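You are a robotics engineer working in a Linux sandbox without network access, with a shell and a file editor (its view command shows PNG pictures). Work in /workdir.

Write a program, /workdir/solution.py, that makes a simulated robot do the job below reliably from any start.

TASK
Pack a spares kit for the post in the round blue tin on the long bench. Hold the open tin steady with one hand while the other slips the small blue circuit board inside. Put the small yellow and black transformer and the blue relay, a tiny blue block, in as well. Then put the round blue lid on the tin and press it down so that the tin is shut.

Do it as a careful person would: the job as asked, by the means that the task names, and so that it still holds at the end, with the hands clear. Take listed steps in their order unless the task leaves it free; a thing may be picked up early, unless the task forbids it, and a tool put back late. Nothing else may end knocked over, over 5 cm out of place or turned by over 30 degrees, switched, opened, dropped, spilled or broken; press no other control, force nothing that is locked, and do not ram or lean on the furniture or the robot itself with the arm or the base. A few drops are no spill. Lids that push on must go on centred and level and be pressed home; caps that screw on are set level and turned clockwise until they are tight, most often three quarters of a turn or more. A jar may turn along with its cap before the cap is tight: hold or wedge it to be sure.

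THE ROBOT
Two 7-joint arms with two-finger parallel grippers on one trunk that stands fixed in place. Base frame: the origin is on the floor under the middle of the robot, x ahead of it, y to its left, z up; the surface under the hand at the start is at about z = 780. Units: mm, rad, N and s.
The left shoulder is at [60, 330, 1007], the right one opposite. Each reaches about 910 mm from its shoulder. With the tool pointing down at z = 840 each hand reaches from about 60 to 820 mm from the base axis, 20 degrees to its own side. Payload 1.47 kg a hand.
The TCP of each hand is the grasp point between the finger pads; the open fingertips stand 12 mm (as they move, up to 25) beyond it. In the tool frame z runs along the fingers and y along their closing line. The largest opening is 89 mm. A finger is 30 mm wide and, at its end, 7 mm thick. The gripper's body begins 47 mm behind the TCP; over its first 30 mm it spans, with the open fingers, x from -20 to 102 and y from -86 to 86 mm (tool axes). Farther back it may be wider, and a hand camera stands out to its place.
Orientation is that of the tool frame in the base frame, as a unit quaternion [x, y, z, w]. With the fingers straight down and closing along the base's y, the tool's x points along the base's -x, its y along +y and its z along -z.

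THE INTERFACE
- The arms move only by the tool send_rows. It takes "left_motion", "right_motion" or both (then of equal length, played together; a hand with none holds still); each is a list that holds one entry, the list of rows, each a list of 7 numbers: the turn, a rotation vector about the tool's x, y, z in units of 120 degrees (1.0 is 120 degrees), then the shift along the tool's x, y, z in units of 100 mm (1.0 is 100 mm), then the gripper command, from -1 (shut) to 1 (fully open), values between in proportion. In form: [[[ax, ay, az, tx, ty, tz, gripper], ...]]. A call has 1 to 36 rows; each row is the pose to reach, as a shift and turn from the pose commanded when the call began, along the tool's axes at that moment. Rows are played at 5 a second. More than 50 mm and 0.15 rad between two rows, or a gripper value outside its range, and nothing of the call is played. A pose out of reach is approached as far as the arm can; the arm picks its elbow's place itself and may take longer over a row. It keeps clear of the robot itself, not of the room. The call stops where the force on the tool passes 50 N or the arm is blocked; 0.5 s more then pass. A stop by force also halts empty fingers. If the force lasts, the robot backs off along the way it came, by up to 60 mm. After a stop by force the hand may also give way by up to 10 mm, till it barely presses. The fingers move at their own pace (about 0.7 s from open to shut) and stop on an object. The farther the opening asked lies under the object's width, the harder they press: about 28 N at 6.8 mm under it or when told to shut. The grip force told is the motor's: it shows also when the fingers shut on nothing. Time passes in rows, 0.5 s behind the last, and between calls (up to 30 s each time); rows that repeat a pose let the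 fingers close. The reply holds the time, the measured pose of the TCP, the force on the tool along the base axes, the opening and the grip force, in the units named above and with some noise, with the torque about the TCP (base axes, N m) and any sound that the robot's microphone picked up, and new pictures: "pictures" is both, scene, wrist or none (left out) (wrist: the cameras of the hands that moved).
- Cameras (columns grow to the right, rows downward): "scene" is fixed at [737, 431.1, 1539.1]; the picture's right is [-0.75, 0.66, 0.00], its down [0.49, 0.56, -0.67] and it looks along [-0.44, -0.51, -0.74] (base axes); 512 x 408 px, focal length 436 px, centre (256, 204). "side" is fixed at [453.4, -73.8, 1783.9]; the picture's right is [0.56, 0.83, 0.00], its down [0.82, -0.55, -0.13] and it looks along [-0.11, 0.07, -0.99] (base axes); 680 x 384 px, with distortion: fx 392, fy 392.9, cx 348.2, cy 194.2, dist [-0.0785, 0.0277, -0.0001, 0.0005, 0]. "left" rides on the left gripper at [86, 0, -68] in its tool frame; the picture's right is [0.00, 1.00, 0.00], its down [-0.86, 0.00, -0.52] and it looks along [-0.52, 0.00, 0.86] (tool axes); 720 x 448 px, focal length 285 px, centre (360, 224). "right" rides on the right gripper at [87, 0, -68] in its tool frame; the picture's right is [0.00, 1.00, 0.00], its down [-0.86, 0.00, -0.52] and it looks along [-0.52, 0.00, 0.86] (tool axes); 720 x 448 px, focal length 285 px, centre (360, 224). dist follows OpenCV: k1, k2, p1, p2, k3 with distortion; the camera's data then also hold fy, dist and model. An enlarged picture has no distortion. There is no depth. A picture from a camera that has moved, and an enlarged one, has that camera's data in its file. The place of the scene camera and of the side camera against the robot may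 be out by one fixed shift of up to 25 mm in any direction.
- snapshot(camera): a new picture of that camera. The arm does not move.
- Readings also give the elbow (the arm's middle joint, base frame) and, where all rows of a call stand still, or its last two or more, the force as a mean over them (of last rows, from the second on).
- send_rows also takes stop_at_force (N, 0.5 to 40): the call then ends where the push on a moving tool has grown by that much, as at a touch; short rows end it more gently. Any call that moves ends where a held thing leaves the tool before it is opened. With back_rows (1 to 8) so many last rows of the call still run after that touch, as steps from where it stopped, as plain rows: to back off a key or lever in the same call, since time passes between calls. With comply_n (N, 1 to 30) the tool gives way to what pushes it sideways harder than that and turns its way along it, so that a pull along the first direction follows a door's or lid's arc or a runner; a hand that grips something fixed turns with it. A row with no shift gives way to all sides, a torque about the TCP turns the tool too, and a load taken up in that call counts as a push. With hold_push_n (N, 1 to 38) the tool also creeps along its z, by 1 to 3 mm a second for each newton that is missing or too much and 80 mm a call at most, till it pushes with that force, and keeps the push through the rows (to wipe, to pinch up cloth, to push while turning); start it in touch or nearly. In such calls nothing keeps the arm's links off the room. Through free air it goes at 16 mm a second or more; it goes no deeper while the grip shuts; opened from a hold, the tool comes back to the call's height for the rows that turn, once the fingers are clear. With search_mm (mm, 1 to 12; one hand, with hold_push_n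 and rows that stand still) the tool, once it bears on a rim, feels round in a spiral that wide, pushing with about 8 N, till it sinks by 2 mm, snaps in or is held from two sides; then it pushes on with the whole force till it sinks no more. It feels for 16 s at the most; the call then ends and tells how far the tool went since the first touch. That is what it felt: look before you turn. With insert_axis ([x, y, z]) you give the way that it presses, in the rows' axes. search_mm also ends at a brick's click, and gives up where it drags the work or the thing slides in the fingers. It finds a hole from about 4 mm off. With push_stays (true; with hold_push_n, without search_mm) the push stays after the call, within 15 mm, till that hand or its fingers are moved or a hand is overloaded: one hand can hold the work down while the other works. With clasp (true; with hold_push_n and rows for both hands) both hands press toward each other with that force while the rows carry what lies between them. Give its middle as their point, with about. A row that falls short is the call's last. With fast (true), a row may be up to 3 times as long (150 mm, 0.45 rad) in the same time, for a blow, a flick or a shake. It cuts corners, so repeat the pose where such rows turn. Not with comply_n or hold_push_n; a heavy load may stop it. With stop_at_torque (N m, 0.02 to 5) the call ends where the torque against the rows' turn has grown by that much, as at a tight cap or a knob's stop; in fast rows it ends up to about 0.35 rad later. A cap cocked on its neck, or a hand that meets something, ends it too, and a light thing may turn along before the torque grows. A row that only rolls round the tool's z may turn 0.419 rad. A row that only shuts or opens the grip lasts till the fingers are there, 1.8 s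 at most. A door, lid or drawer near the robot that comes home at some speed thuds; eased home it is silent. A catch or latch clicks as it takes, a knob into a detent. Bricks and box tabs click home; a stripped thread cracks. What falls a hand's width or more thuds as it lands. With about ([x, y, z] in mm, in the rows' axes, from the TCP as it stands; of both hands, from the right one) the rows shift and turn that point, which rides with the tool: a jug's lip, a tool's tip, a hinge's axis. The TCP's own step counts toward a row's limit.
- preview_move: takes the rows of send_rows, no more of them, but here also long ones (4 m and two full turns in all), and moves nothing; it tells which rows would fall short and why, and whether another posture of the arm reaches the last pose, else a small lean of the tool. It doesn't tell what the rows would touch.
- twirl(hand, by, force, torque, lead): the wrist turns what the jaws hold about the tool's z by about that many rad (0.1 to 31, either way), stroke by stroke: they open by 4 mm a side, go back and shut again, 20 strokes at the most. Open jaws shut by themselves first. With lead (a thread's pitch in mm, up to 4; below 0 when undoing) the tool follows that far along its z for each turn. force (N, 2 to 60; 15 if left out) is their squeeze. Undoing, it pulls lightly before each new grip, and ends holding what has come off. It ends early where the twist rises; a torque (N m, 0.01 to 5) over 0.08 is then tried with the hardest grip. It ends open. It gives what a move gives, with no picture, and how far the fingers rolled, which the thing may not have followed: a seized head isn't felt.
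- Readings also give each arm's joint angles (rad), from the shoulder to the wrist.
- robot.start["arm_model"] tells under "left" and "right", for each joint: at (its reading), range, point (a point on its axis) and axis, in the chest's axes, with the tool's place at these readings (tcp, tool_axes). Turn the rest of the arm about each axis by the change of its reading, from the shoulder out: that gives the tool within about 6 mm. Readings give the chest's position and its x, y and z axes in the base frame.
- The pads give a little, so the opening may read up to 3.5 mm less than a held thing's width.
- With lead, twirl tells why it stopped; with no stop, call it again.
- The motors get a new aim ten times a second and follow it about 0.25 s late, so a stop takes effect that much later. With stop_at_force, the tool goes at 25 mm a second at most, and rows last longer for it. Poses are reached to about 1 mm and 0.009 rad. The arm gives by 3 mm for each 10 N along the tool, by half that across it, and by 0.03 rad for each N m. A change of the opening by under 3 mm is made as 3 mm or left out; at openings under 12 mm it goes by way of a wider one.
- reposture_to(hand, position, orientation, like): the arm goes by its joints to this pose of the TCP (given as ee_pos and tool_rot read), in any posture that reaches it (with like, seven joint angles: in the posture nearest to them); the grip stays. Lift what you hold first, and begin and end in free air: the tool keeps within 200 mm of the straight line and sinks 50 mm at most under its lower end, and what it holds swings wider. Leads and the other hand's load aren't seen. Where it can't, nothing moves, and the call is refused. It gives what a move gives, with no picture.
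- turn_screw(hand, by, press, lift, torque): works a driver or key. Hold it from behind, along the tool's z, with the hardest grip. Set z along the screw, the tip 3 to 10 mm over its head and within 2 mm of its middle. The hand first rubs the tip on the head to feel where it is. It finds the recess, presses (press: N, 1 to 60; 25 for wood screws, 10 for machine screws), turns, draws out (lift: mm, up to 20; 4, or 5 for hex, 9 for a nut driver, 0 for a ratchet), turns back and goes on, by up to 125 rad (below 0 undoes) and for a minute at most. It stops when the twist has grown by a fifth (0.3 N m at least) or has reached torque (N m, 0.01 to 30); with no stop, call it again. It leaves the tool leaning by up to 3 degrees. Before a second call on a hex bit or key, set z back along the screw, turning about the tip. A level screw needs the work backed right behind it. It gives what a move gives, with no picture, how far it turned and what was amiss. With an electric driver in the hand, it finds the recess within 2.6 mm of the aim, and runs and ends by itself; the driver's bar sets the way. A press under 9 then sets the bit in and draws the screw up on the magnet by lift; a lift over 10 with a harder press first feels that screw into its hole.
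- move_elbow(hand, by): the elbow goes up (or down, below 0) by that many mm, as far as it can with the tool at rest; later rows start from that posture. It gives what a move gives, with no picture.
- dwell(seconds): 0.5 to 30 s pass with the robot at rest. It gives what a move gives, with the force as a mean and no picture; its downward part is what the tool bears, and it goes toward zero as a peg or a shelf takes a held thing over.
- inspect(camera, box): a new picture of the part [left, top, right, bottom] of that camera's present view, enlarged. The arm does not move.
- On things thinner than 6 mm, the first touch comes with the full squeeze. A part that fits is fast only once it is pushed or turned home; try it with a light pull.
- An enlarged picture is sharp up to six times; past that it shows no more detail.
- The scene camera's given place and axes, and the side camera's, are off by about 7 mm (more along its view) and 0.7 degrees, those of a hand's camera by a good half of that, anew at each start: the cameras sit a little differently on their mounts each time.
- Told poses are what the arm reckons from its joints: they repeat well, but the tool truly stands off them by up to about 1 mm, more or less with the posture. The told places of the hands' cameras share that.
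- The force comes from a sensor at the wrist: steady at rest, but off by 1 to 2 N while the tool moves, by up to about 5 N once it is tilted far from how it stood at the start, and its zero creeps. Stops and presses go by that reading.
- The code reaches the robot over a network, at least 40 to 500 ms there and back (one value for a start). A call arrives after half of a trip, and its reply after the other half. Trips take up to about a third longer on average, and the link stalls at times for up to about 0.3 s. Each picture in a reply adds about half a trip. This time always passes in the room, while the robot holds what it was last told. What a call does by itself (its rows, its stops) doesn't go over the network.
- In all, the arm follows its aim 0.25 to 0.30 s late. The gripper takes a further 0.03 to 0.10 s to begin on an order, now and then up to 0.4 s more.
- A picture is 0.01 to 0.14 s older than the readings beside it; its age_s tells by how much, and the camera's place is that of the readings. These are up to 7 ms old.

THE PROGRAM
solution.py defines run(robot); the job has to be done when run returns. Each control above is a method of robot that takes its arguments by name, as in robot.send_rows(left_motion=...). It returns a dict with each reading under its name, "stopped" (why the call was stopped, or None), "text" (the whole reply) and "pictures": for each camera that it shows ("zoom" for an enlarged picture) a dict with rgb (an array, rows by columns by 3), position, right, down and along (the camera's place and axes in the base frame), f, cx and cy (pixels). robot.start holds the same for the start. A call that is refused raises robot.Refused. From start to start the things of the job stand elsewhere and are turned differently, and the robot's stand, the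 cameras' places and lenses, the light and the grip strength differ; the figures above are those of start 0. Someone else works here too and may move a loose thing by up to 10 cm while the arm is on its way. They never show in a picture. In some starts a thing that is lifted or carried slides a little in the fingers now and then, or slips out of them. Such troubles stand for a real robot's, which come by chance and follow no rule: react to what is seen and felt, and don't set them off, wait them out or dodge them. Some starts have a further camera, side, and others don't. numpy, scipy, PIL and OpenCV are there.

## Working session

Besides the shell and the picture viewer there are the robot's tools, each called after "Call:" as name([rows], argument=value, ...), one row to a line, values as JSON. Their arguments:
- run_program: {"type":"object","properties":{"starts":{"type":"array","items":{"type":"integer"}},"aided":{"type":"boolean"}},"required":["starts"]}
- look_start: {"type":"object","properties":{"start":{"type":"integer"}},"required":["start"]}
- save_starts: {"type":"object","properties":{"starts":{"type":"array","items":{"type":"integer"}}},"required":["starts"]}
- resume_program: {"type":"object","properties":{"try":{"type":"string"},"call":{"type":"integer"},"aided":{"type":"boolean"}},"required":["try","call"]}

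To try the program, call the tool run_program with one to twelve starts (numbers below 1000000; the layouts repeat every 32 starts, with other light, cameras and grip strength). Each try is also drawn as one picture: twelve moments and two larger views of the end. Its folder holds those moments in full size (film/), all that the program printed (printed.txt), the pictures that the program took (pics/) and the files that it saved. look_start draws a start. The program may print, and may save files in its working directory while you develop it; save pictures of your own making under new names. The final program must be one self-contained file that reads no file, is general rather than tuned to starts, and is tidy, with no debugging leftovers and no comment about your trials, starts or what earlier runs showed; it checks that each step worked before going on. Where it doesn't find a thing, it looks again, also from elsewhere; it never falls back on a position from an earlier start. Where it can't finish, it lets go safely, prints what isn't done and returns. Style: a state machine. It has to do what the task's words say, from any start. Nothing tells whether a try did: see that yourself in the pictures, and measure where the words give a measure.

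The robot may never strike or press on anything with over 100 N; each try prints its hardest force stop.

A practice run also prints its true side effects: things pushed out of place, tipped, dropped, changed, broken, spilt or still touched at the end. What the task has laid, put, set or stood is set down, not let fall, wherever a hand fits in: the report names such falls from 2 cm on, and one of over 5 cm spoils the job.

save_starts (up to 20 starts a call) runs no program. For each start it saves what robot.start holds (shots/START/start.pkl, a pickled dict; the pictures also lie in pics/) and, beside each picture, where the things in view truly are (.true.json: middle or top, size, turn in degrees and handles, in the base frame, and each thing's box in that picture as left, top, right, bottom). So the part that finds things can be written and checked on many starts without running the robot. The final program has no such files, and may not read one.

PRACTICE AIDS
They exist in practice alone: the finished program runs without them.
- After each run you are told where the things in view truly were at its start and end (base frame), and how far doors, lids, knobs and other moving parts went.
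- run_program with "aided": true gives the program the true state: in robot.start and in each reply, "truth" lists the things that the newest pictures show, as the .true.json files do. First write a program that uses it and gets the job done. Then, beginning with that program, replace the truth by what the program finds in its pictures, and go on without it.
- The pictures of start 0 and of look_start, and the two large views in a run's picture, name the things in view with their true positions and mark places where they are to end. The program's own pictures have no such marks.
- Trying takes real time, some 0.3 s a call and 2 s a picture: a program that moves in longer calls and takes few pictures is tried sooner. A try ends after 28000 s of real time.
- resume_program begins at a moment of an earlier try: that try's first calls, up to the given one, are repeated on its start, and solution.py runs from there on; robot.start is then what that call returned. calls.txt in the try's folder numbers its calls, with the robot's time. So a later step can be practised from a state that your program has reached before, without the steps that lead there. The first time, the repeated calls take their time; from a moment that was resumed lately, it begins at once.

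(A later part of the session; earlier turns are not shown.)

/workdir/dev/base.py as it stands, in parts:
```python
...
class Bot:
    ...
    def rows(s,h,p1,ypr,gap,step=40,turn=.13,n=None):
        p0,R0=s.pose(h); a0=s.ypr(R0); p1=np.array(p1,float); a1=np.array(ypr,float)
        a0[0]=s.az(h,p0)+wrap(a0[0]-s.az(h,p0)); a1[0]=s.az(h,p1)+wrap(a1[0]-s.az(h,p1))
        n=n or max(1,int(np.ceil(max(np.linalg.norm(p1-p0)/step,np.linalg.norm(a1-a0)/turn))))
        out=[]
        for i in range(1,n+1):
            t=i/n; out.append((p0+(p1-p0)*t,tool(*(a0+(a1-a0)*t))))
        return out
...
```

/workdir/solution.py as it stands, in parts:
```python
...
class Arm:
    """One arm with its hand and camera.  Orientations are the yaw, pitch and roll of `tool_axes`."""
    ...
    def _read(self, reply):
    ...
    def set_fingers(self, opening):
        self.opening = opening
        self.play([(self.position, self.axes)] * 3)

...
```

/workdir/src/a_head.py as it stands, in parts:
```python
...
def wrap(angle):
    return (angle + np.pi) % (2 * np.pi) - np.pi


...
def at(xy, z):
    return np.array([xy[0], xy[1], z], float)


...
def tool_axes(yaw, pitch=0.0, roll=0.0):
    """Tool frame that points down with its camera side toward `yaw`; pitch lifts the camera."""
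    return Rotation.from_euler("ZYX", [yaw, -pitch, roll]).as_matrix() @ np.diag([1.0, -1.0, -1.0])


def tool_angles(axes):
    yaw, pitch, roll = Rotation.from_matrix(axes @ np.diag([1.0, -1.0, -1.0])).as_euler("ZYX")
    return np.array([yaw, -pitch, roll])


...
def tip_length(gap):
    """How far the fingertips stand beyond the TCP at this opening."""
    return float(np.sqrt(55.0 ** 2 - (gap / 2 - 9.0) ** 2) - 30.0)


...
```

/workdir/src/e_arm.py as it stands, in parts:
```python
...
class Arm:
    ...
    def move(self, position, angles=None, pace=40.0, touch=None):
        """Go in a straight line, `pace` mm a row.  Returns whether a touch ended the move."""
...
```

```bash
cd /workdir && sed -n 140,420p runs/012_start1/dbg.txt | grep -v "find_\|trace_" | cut -c1-200 | sed 's/, (.biscuit.*//' | head -150; grep -n "g5[5-9]\|g6[0-2]" runs/012_start0/dbg.txt | head -5;  grep -n "g5[5-9]\|g6[0-2]" runs/012_start2/dbg.txt | head -5
```

```text
 55 103.5 send_ l n20 fNone p[ 284.7  440.6 1086.2] a[-29.5   0.3  -0.1] F[ 0.2 -0.1 -0.4] g88.8  
 56 105.8 send_ l n4 fNone p[ 260.5  499.3 1080.7] a[-0.1 -0.1 -0. ] F[ 0.1  0.  -0.1] g88.8  
 57 109.7 send_ r n12 fNone p[339.1 -49.7 970.5] a[45.   0.  -0.3] F[ 0.  -0.3  0.2] g88.8  
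 58 109.7 snaps r n0 fNone p[339.1 -49.7 970.5] a[45.   0.  -0.3] F[ 0.  -0.3  0.2] g88.8  
      truth [('timing ', [623.0, 55.0, 786.0], 169.0, 0)
== choose board
== plan_board board
       plan_hold right [ 333.2 -142.7  868. ] [-4.1  0.   0. ] op30.0 w5.0 sc34.0 awkFalse
       plan_grasp left [632.   51.2 802.3] [349.5   0.    0. ] op69.0 w60.0 sc4.9 awkFalse
       plan_hold left [346.8  47.8 868. ] [175.9   0.    0. ] op30.0 w5.0 sc34.0 awkFalse
       plan_grasp right [632.   51.2 802.3] [349.5   0.    0. ] op69.0 w60.0 sc4.6 awkFalse
== hold_tin board
 59 111.8 send_ r n1 fNone p[339.9 -46.2 969.6] a[45.5 -0.   0.3] F[0.1 0.1 0.2] g88.8  
 60 111.8 snaps r n0 fNone p[339.9 -46.2 969.6] a[45.5 -0.   0.3] F[0.1 0.1 0.2] g88.8  
      truth [('timing ', [623.0, 55.0, 786.0], 169.0, 0)
 61 111.8 snaps r n0 fNone p[339.9 -46.2 969.6] a[45.5 -0.   0.3] F[0.1 0.1 0.2] g88.8  
      truth [('timing ', [623.0, 55.0, 786.0], 169.0, 0)
       plan_hold right [ 333.3 -142.6  868. ] [-4.1  0.   0. ] op30.0 w5.0 sc34.0 awkFalse
 62 114.6 send_ r n7 fNone p[ 333.4 -142.7  920.3] a[-4.1 -0.   0.3] F[ 0.  -0.2  0. ] g29.6  
 63 115.5 send_ r n1 fNone p[ 333.5 -142.1  919.2] a[-4.   0.1 -0.5] F[0.1 0.  0.3] g29.6  
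 64 116.3 send_ r n1 fNone p[ 332.7 -143.2  920. ] a[-4.  -0.   0.2] F[ 0.1 -0.2  0.1] g29.6  
 65 119.2 send_ r n11 f4.0 p[ 333.3 -142.3  868.1] a[-4.  -0.   0.2] F[0.1 0.  0.2] g29.6  
 66 120.9 send_ r n3 fNone p[ 333.2 -142.3  867.7] a[-4.  -0.5 -0.2] F[-0.1 -0.2  0.4] g3.0  
== pick_part board
 67 125.6 send_ l n16 fNone p[633.2  53.8 919.5] a[-10.2  -0.    0.2] F[ 0.1  0.  -0.2] g88.8  
 68 125.6 snaps l n0 fNone p[633.2  53.8 919.5] a[-10.2  -0.    0.2] F[ 0.1  0.  -0.2] g88.8  
      truth [('timing ', [623.0, 55.0, 786.0], 169.0, 0)
       plan_grasp left [622.4  54.6 802.3] [349.5   0.    0. ] op69.0 w60.0 sc3.9 awkFalse
 69 128.3 send_ l n1 fNone p[622.1  53.8 919.1] a[-10.7  -0.1   0.2] F[ 0.1 -0.2 -0.5] g68.8  
 70 129.2 send_ l n1 fNone p[622.7  54.9 920.4] a[-10.7  -0.1  -0.5] F[ 0.2 -0.1 -0.6] g68.8  
 71 130.1 send_ l n1 fNone p[622.3  54.5 920.4] a[-10.2   0.2  -0.1] F[ 0.1 -0.2 -0.2] g68.8  
 72 134.8 send_ l n20 f4.0 p[622.   54.6 821.4] a[-10.7  -0.1   0.2] F[-0.1 -0.3 -0.5] g68.8  
 73 136.3 send_ l n4 f4.0 p[622.8  55.3 801.6] a[-10.2   0.2  -0.1] F[ 0.1  0.  -0.3] g68.8  
 74 138.3 send_ l n3 fNone p[624.4  53.4 807.8] a[-10.3   0.3   0.1] F[ 0.1 -0.6  7.6] g6.7  
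!! SETBACK the fingers shut to 7 mm
== recover board
 75 140.3 send_ l n3 fNone p[624.3  53.3 808.1] a[-10.2   0.3   0.1] F[ 0.1 -0.1  0.1] g15.2  
 76 142.2 send_ l n6 fNone p[623.5  55.3 914. ] a[-10.2   0.3   0.1] F[ 0.  -0.2 -0.8] g15.2  
 77 145.8 send_ l n15 fNone p[ 260.8  501.4 1079.8] a[-0.  -0.3 -0.2] F[ 0.3  0.1 -0.2] g88.8  
 78 147.3 send_ r n3 fNone p[ 333.3 -142.4  868.1] a[-4.  -0.5 -0.2] F[0.1 0.3 0. ] g30.0  
 79 148.6 send_ r n3 fNone p[ 333.2 -142.5  920.4] a[-4.  -0.3 -0.1] F[0.2 0.1 0.3] g30.0  
 80 152.1 send_ r n10 fNone p[ 258.9 -499.5 1080. ] a[-0.2  0.1  0. ] F[-0.1  0.5  0.1] g88.4  
 81 156.8 send_ l n20 fNone p[ 388.7  219.6 1113. ] a[-143.    -0.3   -0.3] F[ 0.4  0.1 -0.7] g88.8  
 82 158.5 send_ l n5 fNone p[ 419.9  150.8 1119.4] a[-178.3    0.2    0.2] F[ 0.   0.2 -0.5] g88.8  
 83 158.5 snaps l n0 fNone p[ 419.9  150.8 1119.4] a[-178.3    0.2    0.2] F[ 0.   0.2 -0.5] g88.8  
      truth [('timing ', [629.0, 78.0, 786.0], 170.0, 0)
 84 163.6 send_ l n20 fNone p[ 286.6  441.4 1085.9] a[-29.8   0.4   0.3] F[ 0.1 -0.2 -0.2] g88.8  
 85 165.1 send_ l n4 fNone p[ 260.2  500.1 1080.1] a[ 0.3 -0.  -0.3] F[ 0.   0.  -0.5] g88.8  
 86 169.0 send_ r n12 fNone p[344.1 -51.8 970.1] a[44.5  0.2 -0.1] F[-0.2  0.4  0.2] g88.4  
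 87 169.0 snaps r n0 fNone p[344.1 -51.8 970.1] a[44.5  0.2 -0.1] F[-0.2  0.4  0.2] g88.4  
      truth [('timing ', [629.0, 78.0, 786.0], 170.0, 0)
== choose board
== plan_board board
       plan_hold right [ 338.7 -144.1  868. ] [-4.2  0.   0. ] op30.0 w5.0 sc34.0 awkFalse
       plan_grasp left [590.7  83.1 806.6] [349.5  24.    0. ] op80.0 w60.0 sc-9.3 awkTrue
       plan_hold left [352.8  46.3 868. ] [175.8   0.    0. ] op30.0 w5.0 sc34.0 awkFalse
       plan_grasp right [590.7  83.1 806.6] [349.5  24.    0. ] op80.0 w60.0 sc-9.6 awkTrue
== pick_part board
 88 173.3 send_ r n12 fNone p[ 259.5 -499.1 1080.1] a[-0.1 -0.2 -0. ] F[ 0.3  0.3 -0.1] g88.4  
 89 176.8 send_ l n14 fNone p[588.2  82.1 917. ] a[-11.   23.4   0.5] F[ 0.  -0.1 -0.3] g88.8  
 90 176.8 snaps l n0 fNone p[588.2  82.1 917. ] a[-11.   23.4   0.5] F[ 0.  -0.1 -0.3] g88.8  
      truth [('timing ', [629.0, 78.0, 786.0], 170.0, 0)
       plan_grasp left [592.   83.3 806.6] [349.5  24.    0. ] op80.0 w60.0 sc-16.2 awkTrue
 91 178.7 send_ l n1 fNone p[591.8  82.9 920.6] a[-10.6  24.5  -0.3] F[ 0.3  0.  -0.5] g79.9  
 92 179.6 send_ l n1 fNone p[591.8  83.3 920.3] a[-10.2  24.1  -0.1] F[ 0.1 -0.1 -0.5] g79.9  
 93 180.4 send_ l n1 fNone p[591.8  83.2 919.1] a[-10.7  24.    0. ] F[ 0.1  0.  -0.8] g79.9  
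 94 185.1 send_ l n20 f4.0 p[592.1  83.8 821.8] a[-10.7  24.    0. ] F[ 0.3  0.  -0.4] g79.9  
 95 186.3 send_ l n3 f4.0 p[591.6  83.9 816.3] a[-10.2  24.    0.1] F[ 0.3  0.1 -0.3] g79.9  stopped in row 3 (left hand): the force on the tool changed by as much as was asked; the commanded pose now
!! SETBACK a finger met something on the way down
== recover board
 96 188.2 send_ l n6 fNone p[592.2  83.5 920.7] a[-10.2  24.    0.1] F[ 0.2  0.  -0.5] g79.9  
 97 191.8 send_ l n14 fNone p[ 261.   500.2 1080.2] a[-0.3 -0.2 -0. ] F[ 0.2 -0.2 -0.4] g88.8  
 98 196.5 send_ l n20 fNone p[ 395.4  208.8 1114. ] a[-148.4    0.     0.1] F[ 0.3  0.2 -0.8] g88.8  
 99 198.0 send_ l n4 fNone p[ 419.6  149.8 1119.5] a[-178.7   -0.1   -0.2] F[ 0.1  0.  -0.9] g88.8  
100 198.0 snaps l n0 fNone p[ 419.6  149.8 1119.5] a[-178.7   -0.1   -0.2] F[ 0.1  0.  -0.9] g88.8  
      truth [('timing ', [629.0, 77.0, 786.0], 170.0, 0)
101 203.1 send_ l n20 fNone p[ 290.5  429.9 1087.1] a[-35.5  -0.   -0.4] F[ 0.3 -0.1 -0.3] g88.8  
102 204.8 send_ l n5 fNone p[ 260.2  500.2 1080.3] a[-0.2  0.1 -0.1] F[ 0.2 -0.2 -0.2] g88.8  
103 208.7 send_ r n12 fNone p[346.  -52.5 971.1] a[44.2  0.   0.1] F[0.2 0.  0. ] g88.4  
104 208.7 snaps r n0 fNone p[346.  -52.5 971.1] a[44.2  0.   0.1] F[0.2 0.  0. ] g88.4  
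      truth [('timing ', [629.0, 77.0, 786.0], 170.0, 0)
== choose board
== plan_board board
       plan_hold right [ 338.8 -144.   868. ] [-4.2  0.   0. ] op30.0 w5.0 sc34.0 awkFalse
       plan_grasp left [591.3  82.4 806.6] [349.5  24.    0. ] op80.0 w60.0 sc-7.0 awkTrue
       plan_hold left [352.8  46.5 868. ] [175.8   0.    0. ] op30.0 w5.0 sc34.0 awkFalse
       plan_grasp right [591.3  82.4 806.6] [349.5  24.    0. ] op80.0 w60.0 sc-7.3 awkTrue
== pick_part board
105 212.3 send_ r n12 fNone p[ 259.8 -500.1 1080.8] a[ 0.5 -0.  -0.1] F[0.2 0.1 0.2] g88.4  
106 215.8 send_ l n14 fNone p[593.7  84.7 918.4] a[-10.4  23.8   0.2] F[ 0.5 -0.2 -0.5] g88.8  
107 215.8 snaps l n0 fNone p[593.7  84.7 918.4] a[-10.4  23.8   0.2] F[ 0.5 -0.2 -0.5] g88.8  
      truth [('timing ', [629.0, 77.0, 786.0], 170.0, 0)
       plan_grasp left [592.   82.7 806.6] [349.5  24.    0. ] op80.0 w60.0 sc-13.2 awkTrue
108 217.7 send_ l n1 fNone p[591.3  82.2 920.9] a[-10.4  24.    0.2] F[ 0.1  0.  -0.3] g79.9  
109 218.6 send_ l n1 fNone p[592.1  83.1 919.6] a[-10.7  24.4  -0.3] F[ 0.3 -0.1 -0.5] g79.9  
110 219.4 send_ l n1 fNone p[592.1  82.9 920. ] a[-10.3  24.    0.1] F[ 0.   0.  -0.4] g79.9  
111 224.1 send_ l n20 f4.0 p[591.7  82.5 820.9] a[-10.3  24.    0.1] F[ 0.1 -0.1 -0.3] g79.9  
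112 225.4 send_ l n3 f4.0 p[592.1  82.7 806.6] a[-10.9  24.    0.1] F[ 0.3 -0.2 -0.3] g79.9  
113 227.1 send_ l n3 fNone p[592.   82.4 806.8] a[-10.9  24.    0.1] F[ 0.1  0.  -0.5] g59.9  
114 229.2 send_ l n7 fNone p[592.1  83.2 931.7] a[-11.   23.9   0.2] F[ 0.1 -0.2 -0.9] g59.9  
== shift_part board
       plan_shift [576.4  -5.9 806.6]
115 230.6 send_ l n4 fNone p[576.9  -6.3 932.2] a[-10.1  23.7  -0.3] F[ 0.4  0.1 -0.9] g59.9  
116 235.3 send_ l n20 f4.0 p[577.   -5.9 834.6] a[-10.3  23.9  -0. ] F[ 0.3 -0.1 -0.6] g59.9  
117 236.8 send_ l n4 f4.0 p[576.1  -5.5 814.5] a[-10.6  24.3  -0.3] F[ 0.2 -0.2 -0.9] g59.9  
118 239.4 send_ l n12 f3.0 p[576.3  -6.3 806.6] a[-11.   24.2   0.4] F[ 0.2 -0.3  0.1] g59.9  stopped in row 10 (left hand): the force on the tool changed by as much as was asked; the commanded pose n
119 240.8 send_ l n3 fNone p[576.4  -6.3 806.7] a[-11.   24.2   0.4] F[ 0.  -0.1 -0.4] g68.5  
120 242.7 send_ l n6 fNone p[576.4  -5.8 920.3] a[-11.   24.2   0.4] F[-0.1 -0.5 -0.4] g68.5  
121 242.7 snaps l n0 fNone p[576.4  -5.8 920.3] a[-11.   24.2   0.4] F[-0.1 -0.5 -0.4] g68.5  
      truth [('timing ', [614.0, -12.0, 786.0], 170.0, 0)
== choose board
== plan_board board
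       plan_hold right [ 338.8 -144.   868. ] [-4.2  0.   0. ] op30.0 w5.0 sc34.0 awkFalse
       plan_grasp left [612.5 -12.7 802.3] [350.5   0.    0. ] op80.0 w60.0 sc15.8 awkFalse
       plan_hold left [352.8  46.5 868. ] [175.8   0.    0. ] op30.0 w5.0 sc34.0 awkFalse
       plan_grasp right [612.5 -12.7 802.3] [350.5   0.    0. ] op80.0 w60.0 sc15.7 awkFalse
== hold_tin board
122 247.4 send_ l n16 fNone p[ 258.4  497.7 1079.4] a[ 0.3 -0.1 -0.2] F[ 0.   0.1 -0.5] g88.4  
123 250.4 send_ r n12 fNone p[350.4 -48.2 970.6] a[44. -0.  0.] F[0.2 0.5 0.4] g88.4  
124 250.4 snaps r n0 fNone p[350.4 -48.2 970.6] a[44. -0.  0.] F[0.2 0.5 0.4] g88.4  
      truth [('timing ', [614.0, -12.0, 786.0], 170.0, 0)
125 250.4 snaps r n0 fNone p[350.4 -48.2 970.6] a[44. -0.  0.] F[0.2 0.5 0.4] g88.4  
      truth [('timing ', [614.0, -12.0, 786.0], 170.0, 0)
       plan_hold right [ 338.9 -144.3  868. ] [-4.2  0.   0. ] op30.0 w5.0 sc34.0 awkFalse
126 254.2 send_ r n7 fNone p[ 338.7 -144.3  920. ] a[-4.2 -0.2  0.2] F[0.  0.4 0.1] g29.6  
127 255.0 send_ r n1 fNone p[ 338.9 -144.6  920. ] a[-4.2  0.2 -0.2] F[0.  0.4 0.4] g29.6  
128 255.9 send_ r n1 fNone p[ 339.  -143.3  920.1] a[-4.2 -0.1  0.1] F[0.5 0.3 0.6] g29.6  
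129 258.8 send_ r n11 f4.0 p[ 339.  -144.7  867.6] a[-4.2 -0.2  0.1] F[0.2 0.2 0.5] g29.6  
130 260.5 send_ r n3 fNone p[ 338.8 -144.6  867.6] a[-4.1  0.1 -0.2] F[0.  0.2 0.7] g3.0  
== pick_part board
131 264.5 send_ l n17 fNone p[612.3 -11.9 919.3] a[-9.3 -0.1  0.2] F[ 0.3 -0.3 -0.3] g88.4  
132 264.5 snaps l n0 fNone p[612.3 -11.9 919.3] a[-9.3 -0.1  0.2] F[ 0.3 -0.3 -0.3] g88.4  
      truth [('timing ', [614.0, -12.0, 786.0], 170.0, 0)
       plan_grasp left [613.8 -12.5 802.3] [350.5   0.    0. ] op80.0 w60.0 sc15.8 awkFalse
133 266.0 send_ l n1 fNone p[613.1 -11.9 919.4] a[-9.9 -0.1  0.1] F[ 0.1 -0.2 -0.5] g79.5  
134 266.9 send_ l n1 fNone p[614.  -12.8 919.6] a[-9.3  0.4 -0.2] F[ 0.2 -0.1 -0.7] g79.5  
135 267.8 send_ l n1 fNone p[613.7 -12.6 919.9] a[-9.3 -0.2  0.2] F[ 0.3 -0.1 -0.4] g79.5  
136 272.5 send_ l n20 f4.0 p[613.7 -12.7 821.9] a[-9.8  0.1 -0.1] F[ 0.1  0.1 -0.6] g79.5  
137 274.0 send_ l n4 f4.0 p[613.9 -12.1 802.9] a[-9.6 -0.1 -0. ] F[ 0.2 -0.2 -0.7] g79.5  
138 275.8 send_ l n3 fNone p[615.2 -13.7 807.7] a[-9.6  0.1  0.1] F[-0.8  0.   6.9] g7.0  
!! SETBACK the fingers shut to 7 mm
== recover board
139 277.7 send_ l n3 fNone p[615.  -13.6 807.9] a[-9.6  0.1  0.1] F[ 0.2 -0.1  0.5] g16.3  
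140 279.6 send_ l n6 fNone p[614.3 -12.5 914.8] a[-9.6  0.1  0.1] F[ 0.3 -0.3 -0.7] g16.3  
141 283.7 send_ l n17 fNone p[ 259.   499.6 1080.2] a[ 0.2 -0.  -0.6] F[ 0.1  0.  -0.5] g88.8  
142 285.4 send_ r n3 fNone p[ 339.  -144.9  867.4] a[-4.2  0.1  0.1] F[0.5 0.  0.5] g30.0  
143 286.7 send_ r n3 fNone p[ 338.8 -144.8  920.6] a[-4.2  0.1  0.1] F[ 0.  -0.2  0.5] g30.0  
144 289.4 send_ r n10 fNone p[ 259.1 -499.9 1080.5] a[-0.2 -0.1 -0.1] F[0.3 0.1 0.6] g88.8  
145 294.1 send_ l n20 fNone p[ 388.1  218.8 1109.8] a[-142.9   -0.2   -0.5] F[-0.2 -0.6 -0.5] g88.8  
146 295.8 send_ l n5 fNone p[ 420.1  150.6 1119.2] a[-178.3    0.1    0.1] F[-0.2  0.  -0.9] g88.8  
125: 45 74.0 send_ l n3 fNone p[650.4  20.4 802.7] a[-33.4  -0.1   0.1] F[0.  0.2 0.2] g59.9  
126: 46 76.1 send_ l n7 fNone p[650.4  21.4 927.2] a[-33.4  -0.1   0.1] F[-0.3  0.2 -0.6] g59.9  
129: 47 81.6 send_ l n15 fNone p[377.1   1.8 926.8] a[74.5 -0.   0.2] F[-0.3  0.   0. ] g59.9  
130: 48 82.7 dwell l n0 fNone p[377.5   1.8 927. ] a[74.5 -0.1  0.1] F[-0.3  0.  -0.1] g59.9  
131: 49 83.9 send_ l n3 fNone p[365.7 -72.6 927.9] a[75.1 -0.1 -0.3] F[ 0.3  0.3 -0.1] g59.9  
126: 46 90.7 send_ r n3 fNone p[ 622.5 -135.8  802.1] a[20.  -0.  -0.2] F[0.1 0.2 0.2] g60.0  
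127: 47 92.8 send_ r n7 fNone p[ 621.9 -136.4  927.9] a[20.  -0.  -0.2] F[ 0.1  0.3 -0.1] g60.0  
130: 48 97.8 send_ r n13 fNone p[ 437.1 -246.9  926.7] a[-72.5  -0.   -0.2] F[-0.2  0.3 -0.4] g60.0  
131: 49 99.1 dwell r n0 fNone p[ 437.7 -247.2  926.8] a[-72.5  -0.   -0.2] F[ 0.   0.3 -0.1] g60.0  
132: 50 100.4 send_ r n3 fNone p[ 423.1 -172.5  927.2] a[-73.    0.    0.2] F[-0.1  0.2  0.1] g60.0  
```

View /workdir/runs/012_start1/film.png

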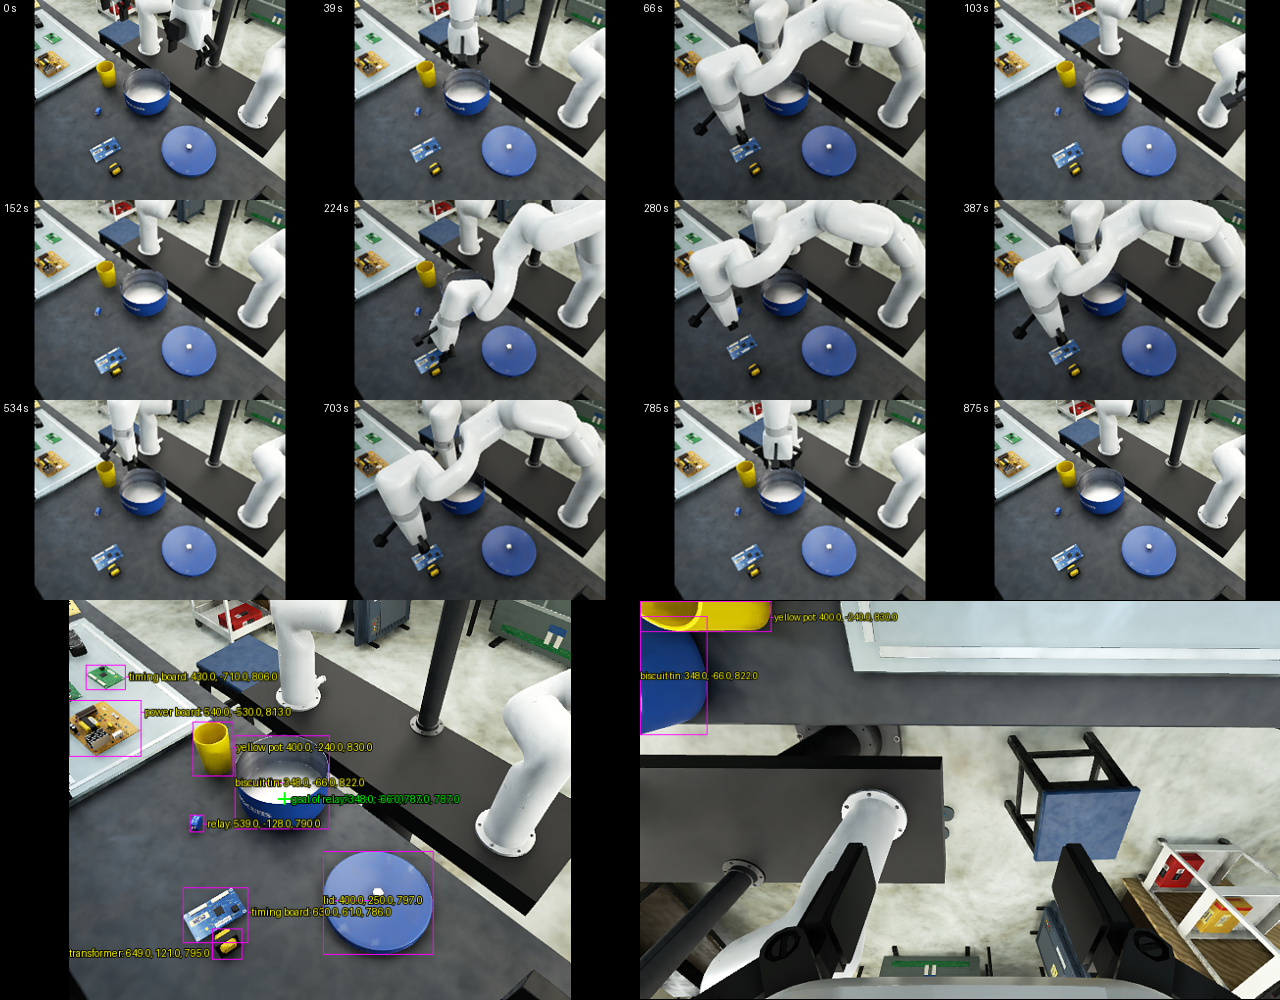

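```bash
cd /workdir && cat > ex.sh <<'E'
#!/bin/bash
cd /workdir; cat src/[a-e]_*.py dev/$1 > solution.py; python -m py_compile solution.py
E
chmod +x ex.sh
cat > dev/x1.py <<'E'

np.set_printoptions(precision=1,suppress=True,linewidth=220)
def run(robot):
    a=Arm(robot,'left'); ims=[]
    def show(t):
        r=robot.dwell(seconds=0.5); a._read(r); print(t,a.position,np.degrees(a.angles),a.force,r['left_torque'],a.gap,r['left_grip_force'])
        ims.append(robot.inspect(camera='left',box=[180,200,540,424])['pictures']['zoom']['rgb'])
    show('start')
    for g in (68,62,56,50,30):
        a.set_fingers(g); show(g)
    ims=[cv2.resize(np.asarray(i),(640,400)) for i in ims]
    cv2.imwrite('sheet.png',np.vstack([np.hstack(ims[:2]),np.hstack(ims[2:4]),np.hstack(ims[4:])])[:,:,::-1])
E
./ex.sh x1.py; sed -n 40,47p runs/012_start1/calls.txt | cut -c1-200
```

```text
40 66.1 s snapshot
41 67.9 s send_rows
42 68.8 s send_rows
43 73.5 s send_rows
44 75.0 s send_rows
45 77.0 s send_rows
46 78.9 s send_rows
47 80.8 s send_rows
```

Call:
resume_program(try="012_start1", call=44, aided=true)

```text
start 1: the program ran to its end; ended at 91 s after 17 calls; force stops 0; side effects: new tcon is still touched; biscuit tin is still touched; picture: runs/013_start1/film.png
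truly, at the start (base frame, mm): timing board middle [617.0, 31.0, 786.0], turned 169.0 degrees; biscuit tin middle [335.0, -46.0, 822.0], turned 106.0 degrees; transformer middle [640.0, 122.0, 795.0], turned 173.0 degrees; relay middle [539.0, -128.0, 790.0], turned 33.0 degrees; yellow pot middle [400.0, -240.0, 830.0], turned 180.0 degrees; lid middle [400.0, 250.0, 797.0], turned 180.0 degrees
truly, at the end (base frame, mm): timing board middle [620.0, 42.0, 786.0], turned 170.0 degrees; biscuit tin middle [340.0, -47.0, 822.0], turned 102.0 degrees; transformer middle [640.0, 122.0, 795.0], turned 173.0 degrees; relay middle [539.0, -128.0, 790.0], turned 33.0 degrees; yellow pot middle [400.0, -240.0, 830.0], turned 180.0 degrees; lid middle [400.0, 250.0, 797.0], turned 180.0 degrees; power board middle [540.0, -530.0, 813.0], turned -87.0 degrees
start [616.   30.6 803.4] [-10.4   0.1   0.1] [ 0.5 -0.1  0.2] [0.01, 0.07, 0.0] 79.9 0.1
68 [616.   30.6 803.3] [-10.4   0.1   0.1] [0.1 0.  0.1] [-0.01, 0.01, 0.0] 68.1 0.1
62 [616.   30.6 803.3] [-10.4   0.1   0.1] [ 0.3  0.  -0.1] [-0.01, 0.04, 0.0] 62.2 0.0
56 [616.3  30.5 804.5] [-10.4   0.2   0.1] [0.8 0.2 2.3] [0.0, 0.08, 0.0] 55.9 0.6
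50 [617.1  29.8 806.2] [-10.6   0.2   0.1] [ 0.3 -0.3  4.3] [0.06, 0.03, 0.0] 46.6 2.7
30 [617.3  29.7 807.5] [-10.4   0.4   0.3] [ 0.6 -0.2  6.8] [0.07, 0.11, 0.02] 30.0 0.0
```

View /workdir/runs/013_start1/sheet.png

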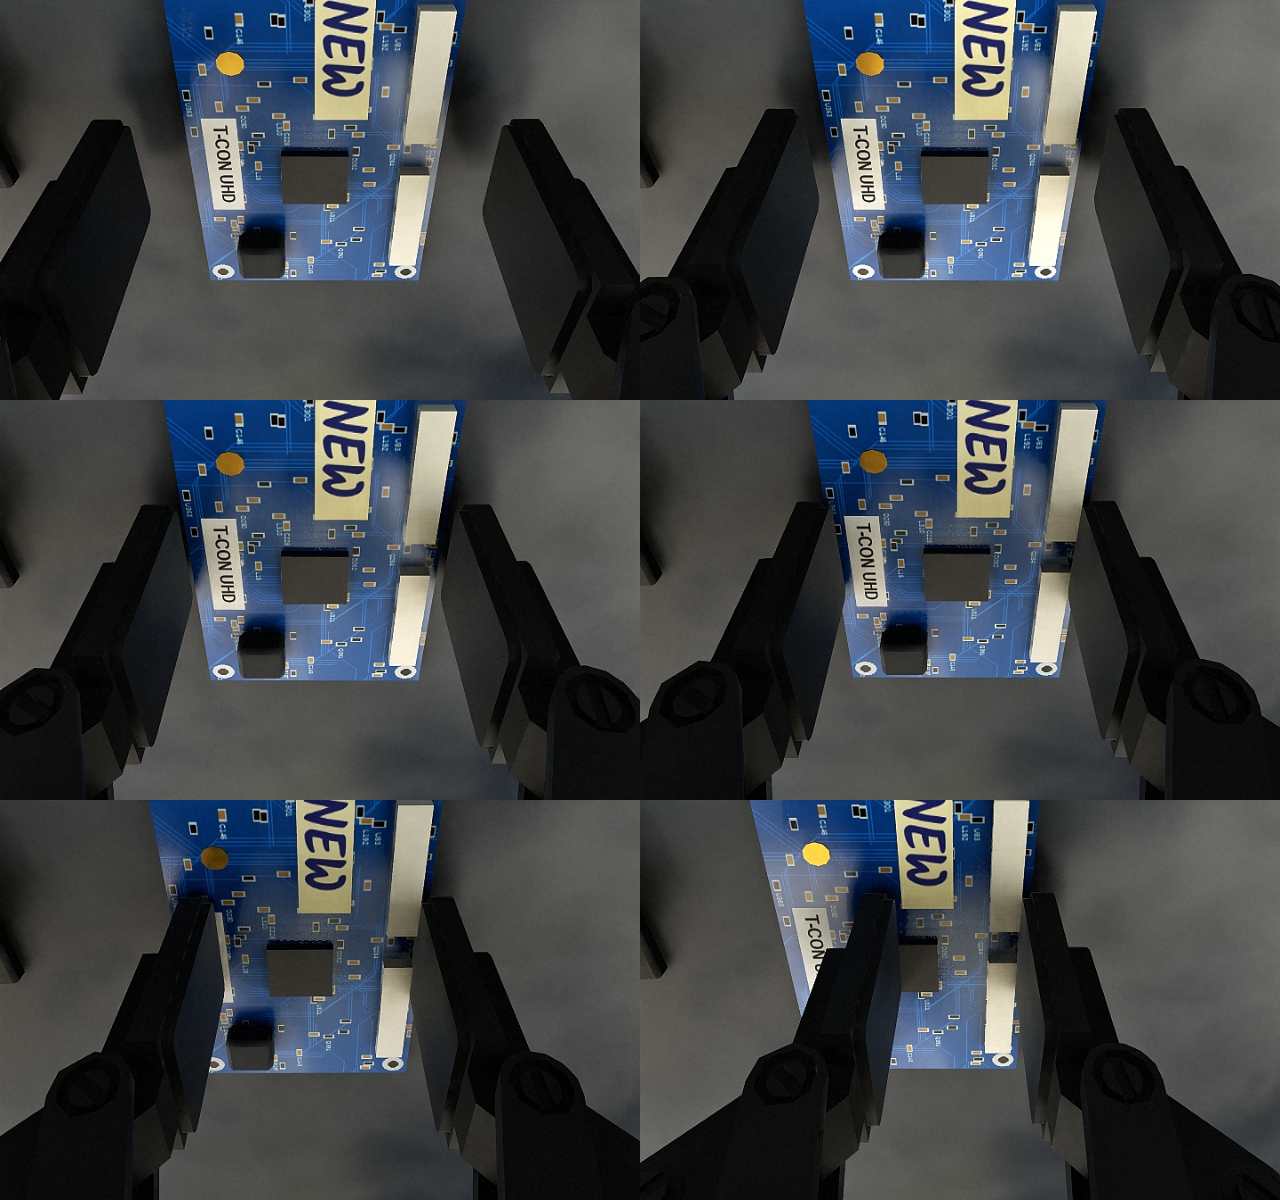

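```bash
cd /workdir && cat > dev/x2.py <<'E'

np.set_printoptions(precision=1,suppress=True,linewidth=220)
def run(robot):
    a=Arm(robot,'left'); p0=a.position.copy(); an=a.angles.copy(); an[1:]=0
    def show(t):
        r=robot.dwell(seconds=0.5); a._read(r); print(t,a.position,np.degrees(a.angles),a.force,a.gap,r['left_grip_force'],'tips %.1f'%(a.position[2]-tip_length(a.gap)))
    for g in (80,68):
        a.move(at(p0,803),an); a.set_fingers(g)
        a.move(at(p0,792),an,1.0,2.0); show('table')
    z=a.position[2]+a.force[2]*0.3-tip_length(a.gap)
    for h in (-1,0,0.5,1,1.5,2):
        a.move(at(p0,z+h+tip_length(60)),an); show('at %.1f'%h)
        a.set_fingers(52); show('  shut')
        a.set_fingers(70)
E
./ex.sh x2.py
```

```text
(no output)
```

Call:
resume_program(try="012_start1", call=44, aided=true)

```text
start 1: the program ran to its end; ended at 128 s after 38 calls; force stops 0; side effects: biscuit tin is still touched; picture: runs/014_start1/film.png
truly, at the start (base frame, mm): timing board middle [617.0, 31.0, 786.0], turned 169.0 degrees; biscuit tin middle [335.0, -46.0, 822.0], turned 106.0 degrees; transformer middle [640.0, 122.0, 795.0], turned 173.0 degrees; relay middle [539.0, -128.0, 790.0], turned 33.0 degrees; yellow pot middle [400.0, -240.0, 830.0], turned 180.0 degrees; lid middle [400.0, 250.0, 797.0], turned 180.0 degrees
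truly, at the end (base frame, mm): timing board middle [616.0, 30.0, 786.0], turned 170.0 degrees; biscuit tin middle [340.0, -47.0, 822.0], turned 102.0 degrees; transformer middle [640.0, 122.0, 795.0], turned 173.0 degrees; relay middle [539.0, -128.0, 790.0], turned 33.0 degrees; yellow pot middle [400.0, -240.0, 830.0], turned 180.0 degrees; lid middle [400.0, 250.0, 797.0], turned 180.0 degrees; power board middle [540.0, -530.0, 813.0], turned -87.0 degrees
table [616.1  30.1 794.2] [-10.4   0.1   0.1] [0.2 0.1 0.3] 79.9 0.6 tips 778.7
table [616.4  30.7 797.7] [-10.6  -0.2  -0.1] [0.3 0.1 0.1] 68.1 0.0 tips 778.7
at -1.0 [616.3  30.6 798.7] [-10.4  -0.4  -0.2] [ 0.3 -0.1  0. ] 68.1 0.1 tips 779.7
  shut [615.7  30.6 799.4] [-10.4  -0.    0.1] [ 1.5 -1.   2.6] 59.9 27.8 tips 778.5
at 0.0 [616.1  31.  799.3] [-10.4  -0.    0.1] [ 0.2  0.  -0.4] 69.9 0.1 tips 780.8
  shut [616.1  31.  799.5] [-10.4  -0.    0.1] [ 0.2  0.  -0.3] 59.9 26.9 tips 778.6
at 0.5 [616.1  31.  799.5] [-10.4  -0.    0.1] [ 0.  -0.1 -0.2] 69.9 0.2 tips 781.0
  shut [615.4  30.3 799.5] [-10.6  -0.1   0.1] [ 0.2 -0.3 -0.1] 59.9 27.4 tips 778.6
at 1.0 [616.7  30.4 800.6] [-10.1   0.4  -0.2] [ 0.1  0.  -0.2] 69.9 0.0 tips 782.1
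  shut [616.7  30.4 800.7] [-10.1   0.4  -0.2] [ 0.2  0.1 -0.2] 59.9 27.6 tips 779.8
at 1.5 [616.1  31.2 801.7] [-10.6  -0.1   0.1] [ 0.1  0.  -0.6] 69.9 0.1 tips 783.2
  shut [617.4  30.6 805.3] [-10.6   0.1   0.2] [ 0.4 -0.2  4.3] 52.2 0.5 tips 783.0
at 2.0 [614.9  31.3 796.9] [-10.6  -0.1   0.1] [0.5 0.3 1.4] 70.3 0.4 tips 778.5
  shut [615.5  30.7 799.5] [-10.6  -0.1   0.1] [ 0.9 -0.4  4.3] 59.9 26.9 tips 778.6
```

```bash
cd /workdir && grep -h -o "stopped in.*" runs/012_*/dbg.txt | sed 's/row [0-9]*/row N/' | sort | uniq -c
cat > dev/x3.py <<'E'

np.set_printoptions(precision=2,suppress=True,linewidth=220)
def run(robot):
    a=Arm(robot,'left'); rng=np.random.default_rng(0)
    P,R=a.position.copy(),a.axes.copy()
    def go(p,an,n,**kw):
        nonlocal P,R
        a0=tool_angles(R); rows=[]
        an=np.array(an,float); an[0]=a0[0]+wrap(an[0]-a0[0])
        for s in np.arange(1,n+1)/n:
            pp=P+s*(p-P); RR=tool_axes(*(a0+s*(an-a0)))
            rows.append([*Rotation.from_matrix(R.T@RR).as_rotvec()/np.radians(120),*R.T@(pp-P)/100,0.5])
        r=robot.send_rows(left_motion=[np.array(rows).tolist()],**kw); a._read(r); P,R=pp,RR
        print(n,a.position-P,np.degrees(Rotation.from_matrix(a.axes@R.T).as_rotvec()),a.force, r['stopped'])
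        return r
    an=a.angles.copy(); an[1:]=0; p0=a.position.copy()
    go(at(p0,900),an,5)
    for i in range(5): go(at(p0,900)+rng.normal(0,2,3),an,1)
    for i in range(3): go(P,an,1)
    for i in range(5): go(at(p0,900)+rng.normal(0,20,3),an,4)
    r=go(at(p0,810),an,20,stop_at_force=3)
    r=go(at(p0,785),an,20,stop_at_force=3)
    print(r['text'][:900])
E
./ex.sh x3.py
```

```text
     16 stopped in row N (left hand): the force on the tool changed by as much as was asked; the commanded pose now lies on the row's line, as far along as the tool got
      5 stopped in row N (right hand): the force on the tool changed by as much as was asked; the commanded pose now lies on the row's line, as far along as the tool got
```

Call:
resume_program(try="012_start1", call=44)

```text
start 1: the program ran to its end; ended at 99 s after 16 calls; force stops 0; side effects: biscuit tin is still touched; picture: runs/015_start1/film.png
truly, at the start (base frame, mm): timing board middle [617.0, 31.0, 786.0], turned 169.0 degrees; biscuit tin middle [335.0, -46.0, 822.0], turned 106.0 degrees; transformer middle [640.0, 122.0, 795.0], turned 173.0 degrees; relay middle [539.0, -128.0, 790.0], turned 33.0 degrees; yellow pot middle [400.0, -240.0, 830.0], turned 180.0 degrees; lid middle [400.0, 250.0, 797.0], turned 180.0 degrees
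truly, at the end (base frame, mm): timing board middle [617.0, 31.0, 786.0], turned 169.0 degrees; biscuit tin middle [340.0, -47.0, 822.0], turned 102.0 degrees; transformer middle [640.0, 122.0, 795.0], turned 173.0 degrees; relay middle [539.0, -128.0, 790.0], turned 33.0 degrees; yellow pot middle [400.0, -240.0, 830.0], turned 180.0 degrees; lid middle [400.0, 250.0, 797.0], turned 180.0 degrees; power board middle [540.0, -530.0, 813.0], turned -87.0 degrees
5 [ 0.   0.1 -0.5] [ 0.09 -0.24  0.  ] [ 0.1  0.  -0.3] None
1 [ 0.75 -0.24 -0.38] [ 0.1  -0.12  0.  ] [ 0.2  0.  -0.3] None
1 [-0.11 -0.43  0.58] [ 0.1  -0.12  0.  ] [ 0.4 -0.1 -0.2] None
1 [ 0.79 -0.59  0.51] [ 0.1  -0.12 -0.11] [ 0.2  0.1 -0.1] None
1 [ 1.03 -0.15 -0.08] [ 0.09 -0.24  0.  ] [ 0.4  0.  -0.3] None
1 [-0.15 -0.46 -0.21] [ 0.1  -0.12 -0.11] [0.3 0.1 0. ] None
1 [ 0.05 -0.46 -0.01] [ 0.1  -0.12  0.  ] [ 0.2 -0.1 -0.1] None
1 [ 0.05 -0.46 -0.01] [ 0.1  -0.12  0.  ] [ 0.   0.1 -0.3] None
1 [ 0.05 -0.46 -0.01] [ 0.1  -0.12 -0.11] [0.2 0.1 0. ] None
4 [ 0.85 -0.31 -0.17] [ 0.09 -0.24 -0.11] [0.4 0.2 0. ] None
4 [ 0.67 -0.85  0.27] [-0.01 -0.11 -0.11] [ 0.2 -0.3 -0.1] None
4 [ 0.47 -0.5  -0.33] [ 0.1  -0.12  0.  ] [ 0.2  0.  -0.4] None
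4 [ 0.23 -0.08  0.17] [ 0.1  -0.12 -0.11] [0.4 0.  0. ] None
4 [ 0.13  0.55 -0.5 ] [ 0.09 -0.24  0.  ] [ 0.2  0.1 -0.2] None
20 [ 0.1 -0.7  0. ] [ 0.1  -0.12 -0.11] [ 0.1  0.1 -0.3] None
20 [ 0.3 -0.5 12.8] [ 0.1  -0.12  0.  ] [ 0.2 -0.1  0.4] stopped in row 13 (left hand): the force on the tool changed by as much as was asked; the commanded pose now lies on the row's line, as far along as the tool got
clock: 99.2
left_ee_pos: [616.3, 30.1, 797.8]
left_tool_rot: [0.996, -0.091, 0.001, -0.001]
left_force: [0.2, -0.1, 0.4]
left_torque: [-0.02, 0.03, 0.02]
left_finger_gap: 67.0
left_grip_force: 0.4
left_joint angles: [0.787, 0.778, -0.391, 1.471, 0.332, 0.956, 0.122]
left_elbow: [243.9, 174.0, 1182.2]
right_ee_pos: [328.7, -141.3, 868.2]
right_tool_rot: [0.999, -0.034, -0.002, 0.0]
right_force: [0.1, -0.5, 0.3]
right_torque: [0.0, 0.04, 0.03]
right_finger_gap: 4.8
right_grip_force: 26.9
right_joint angles: [0.45, -0.333, 0.162, 2.679, 0.079, 0.794, 0.618]
right_elbow: [14.1, -342.9, 1300.9]
left joints allow a turn about the tool's z of: [3.665, -3.142]
chest position: [-0.1, 0.0, 1006.9]
chest axes: [[1.0, 0.0, 0.0], [0.0, 1.0, 0.0], [0.0, 0.0, 1.0]]
stopped in row 13 (left hand): the force on the tool changed by as much as was asked; the commanded pose now lies on the row's line, as far
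```

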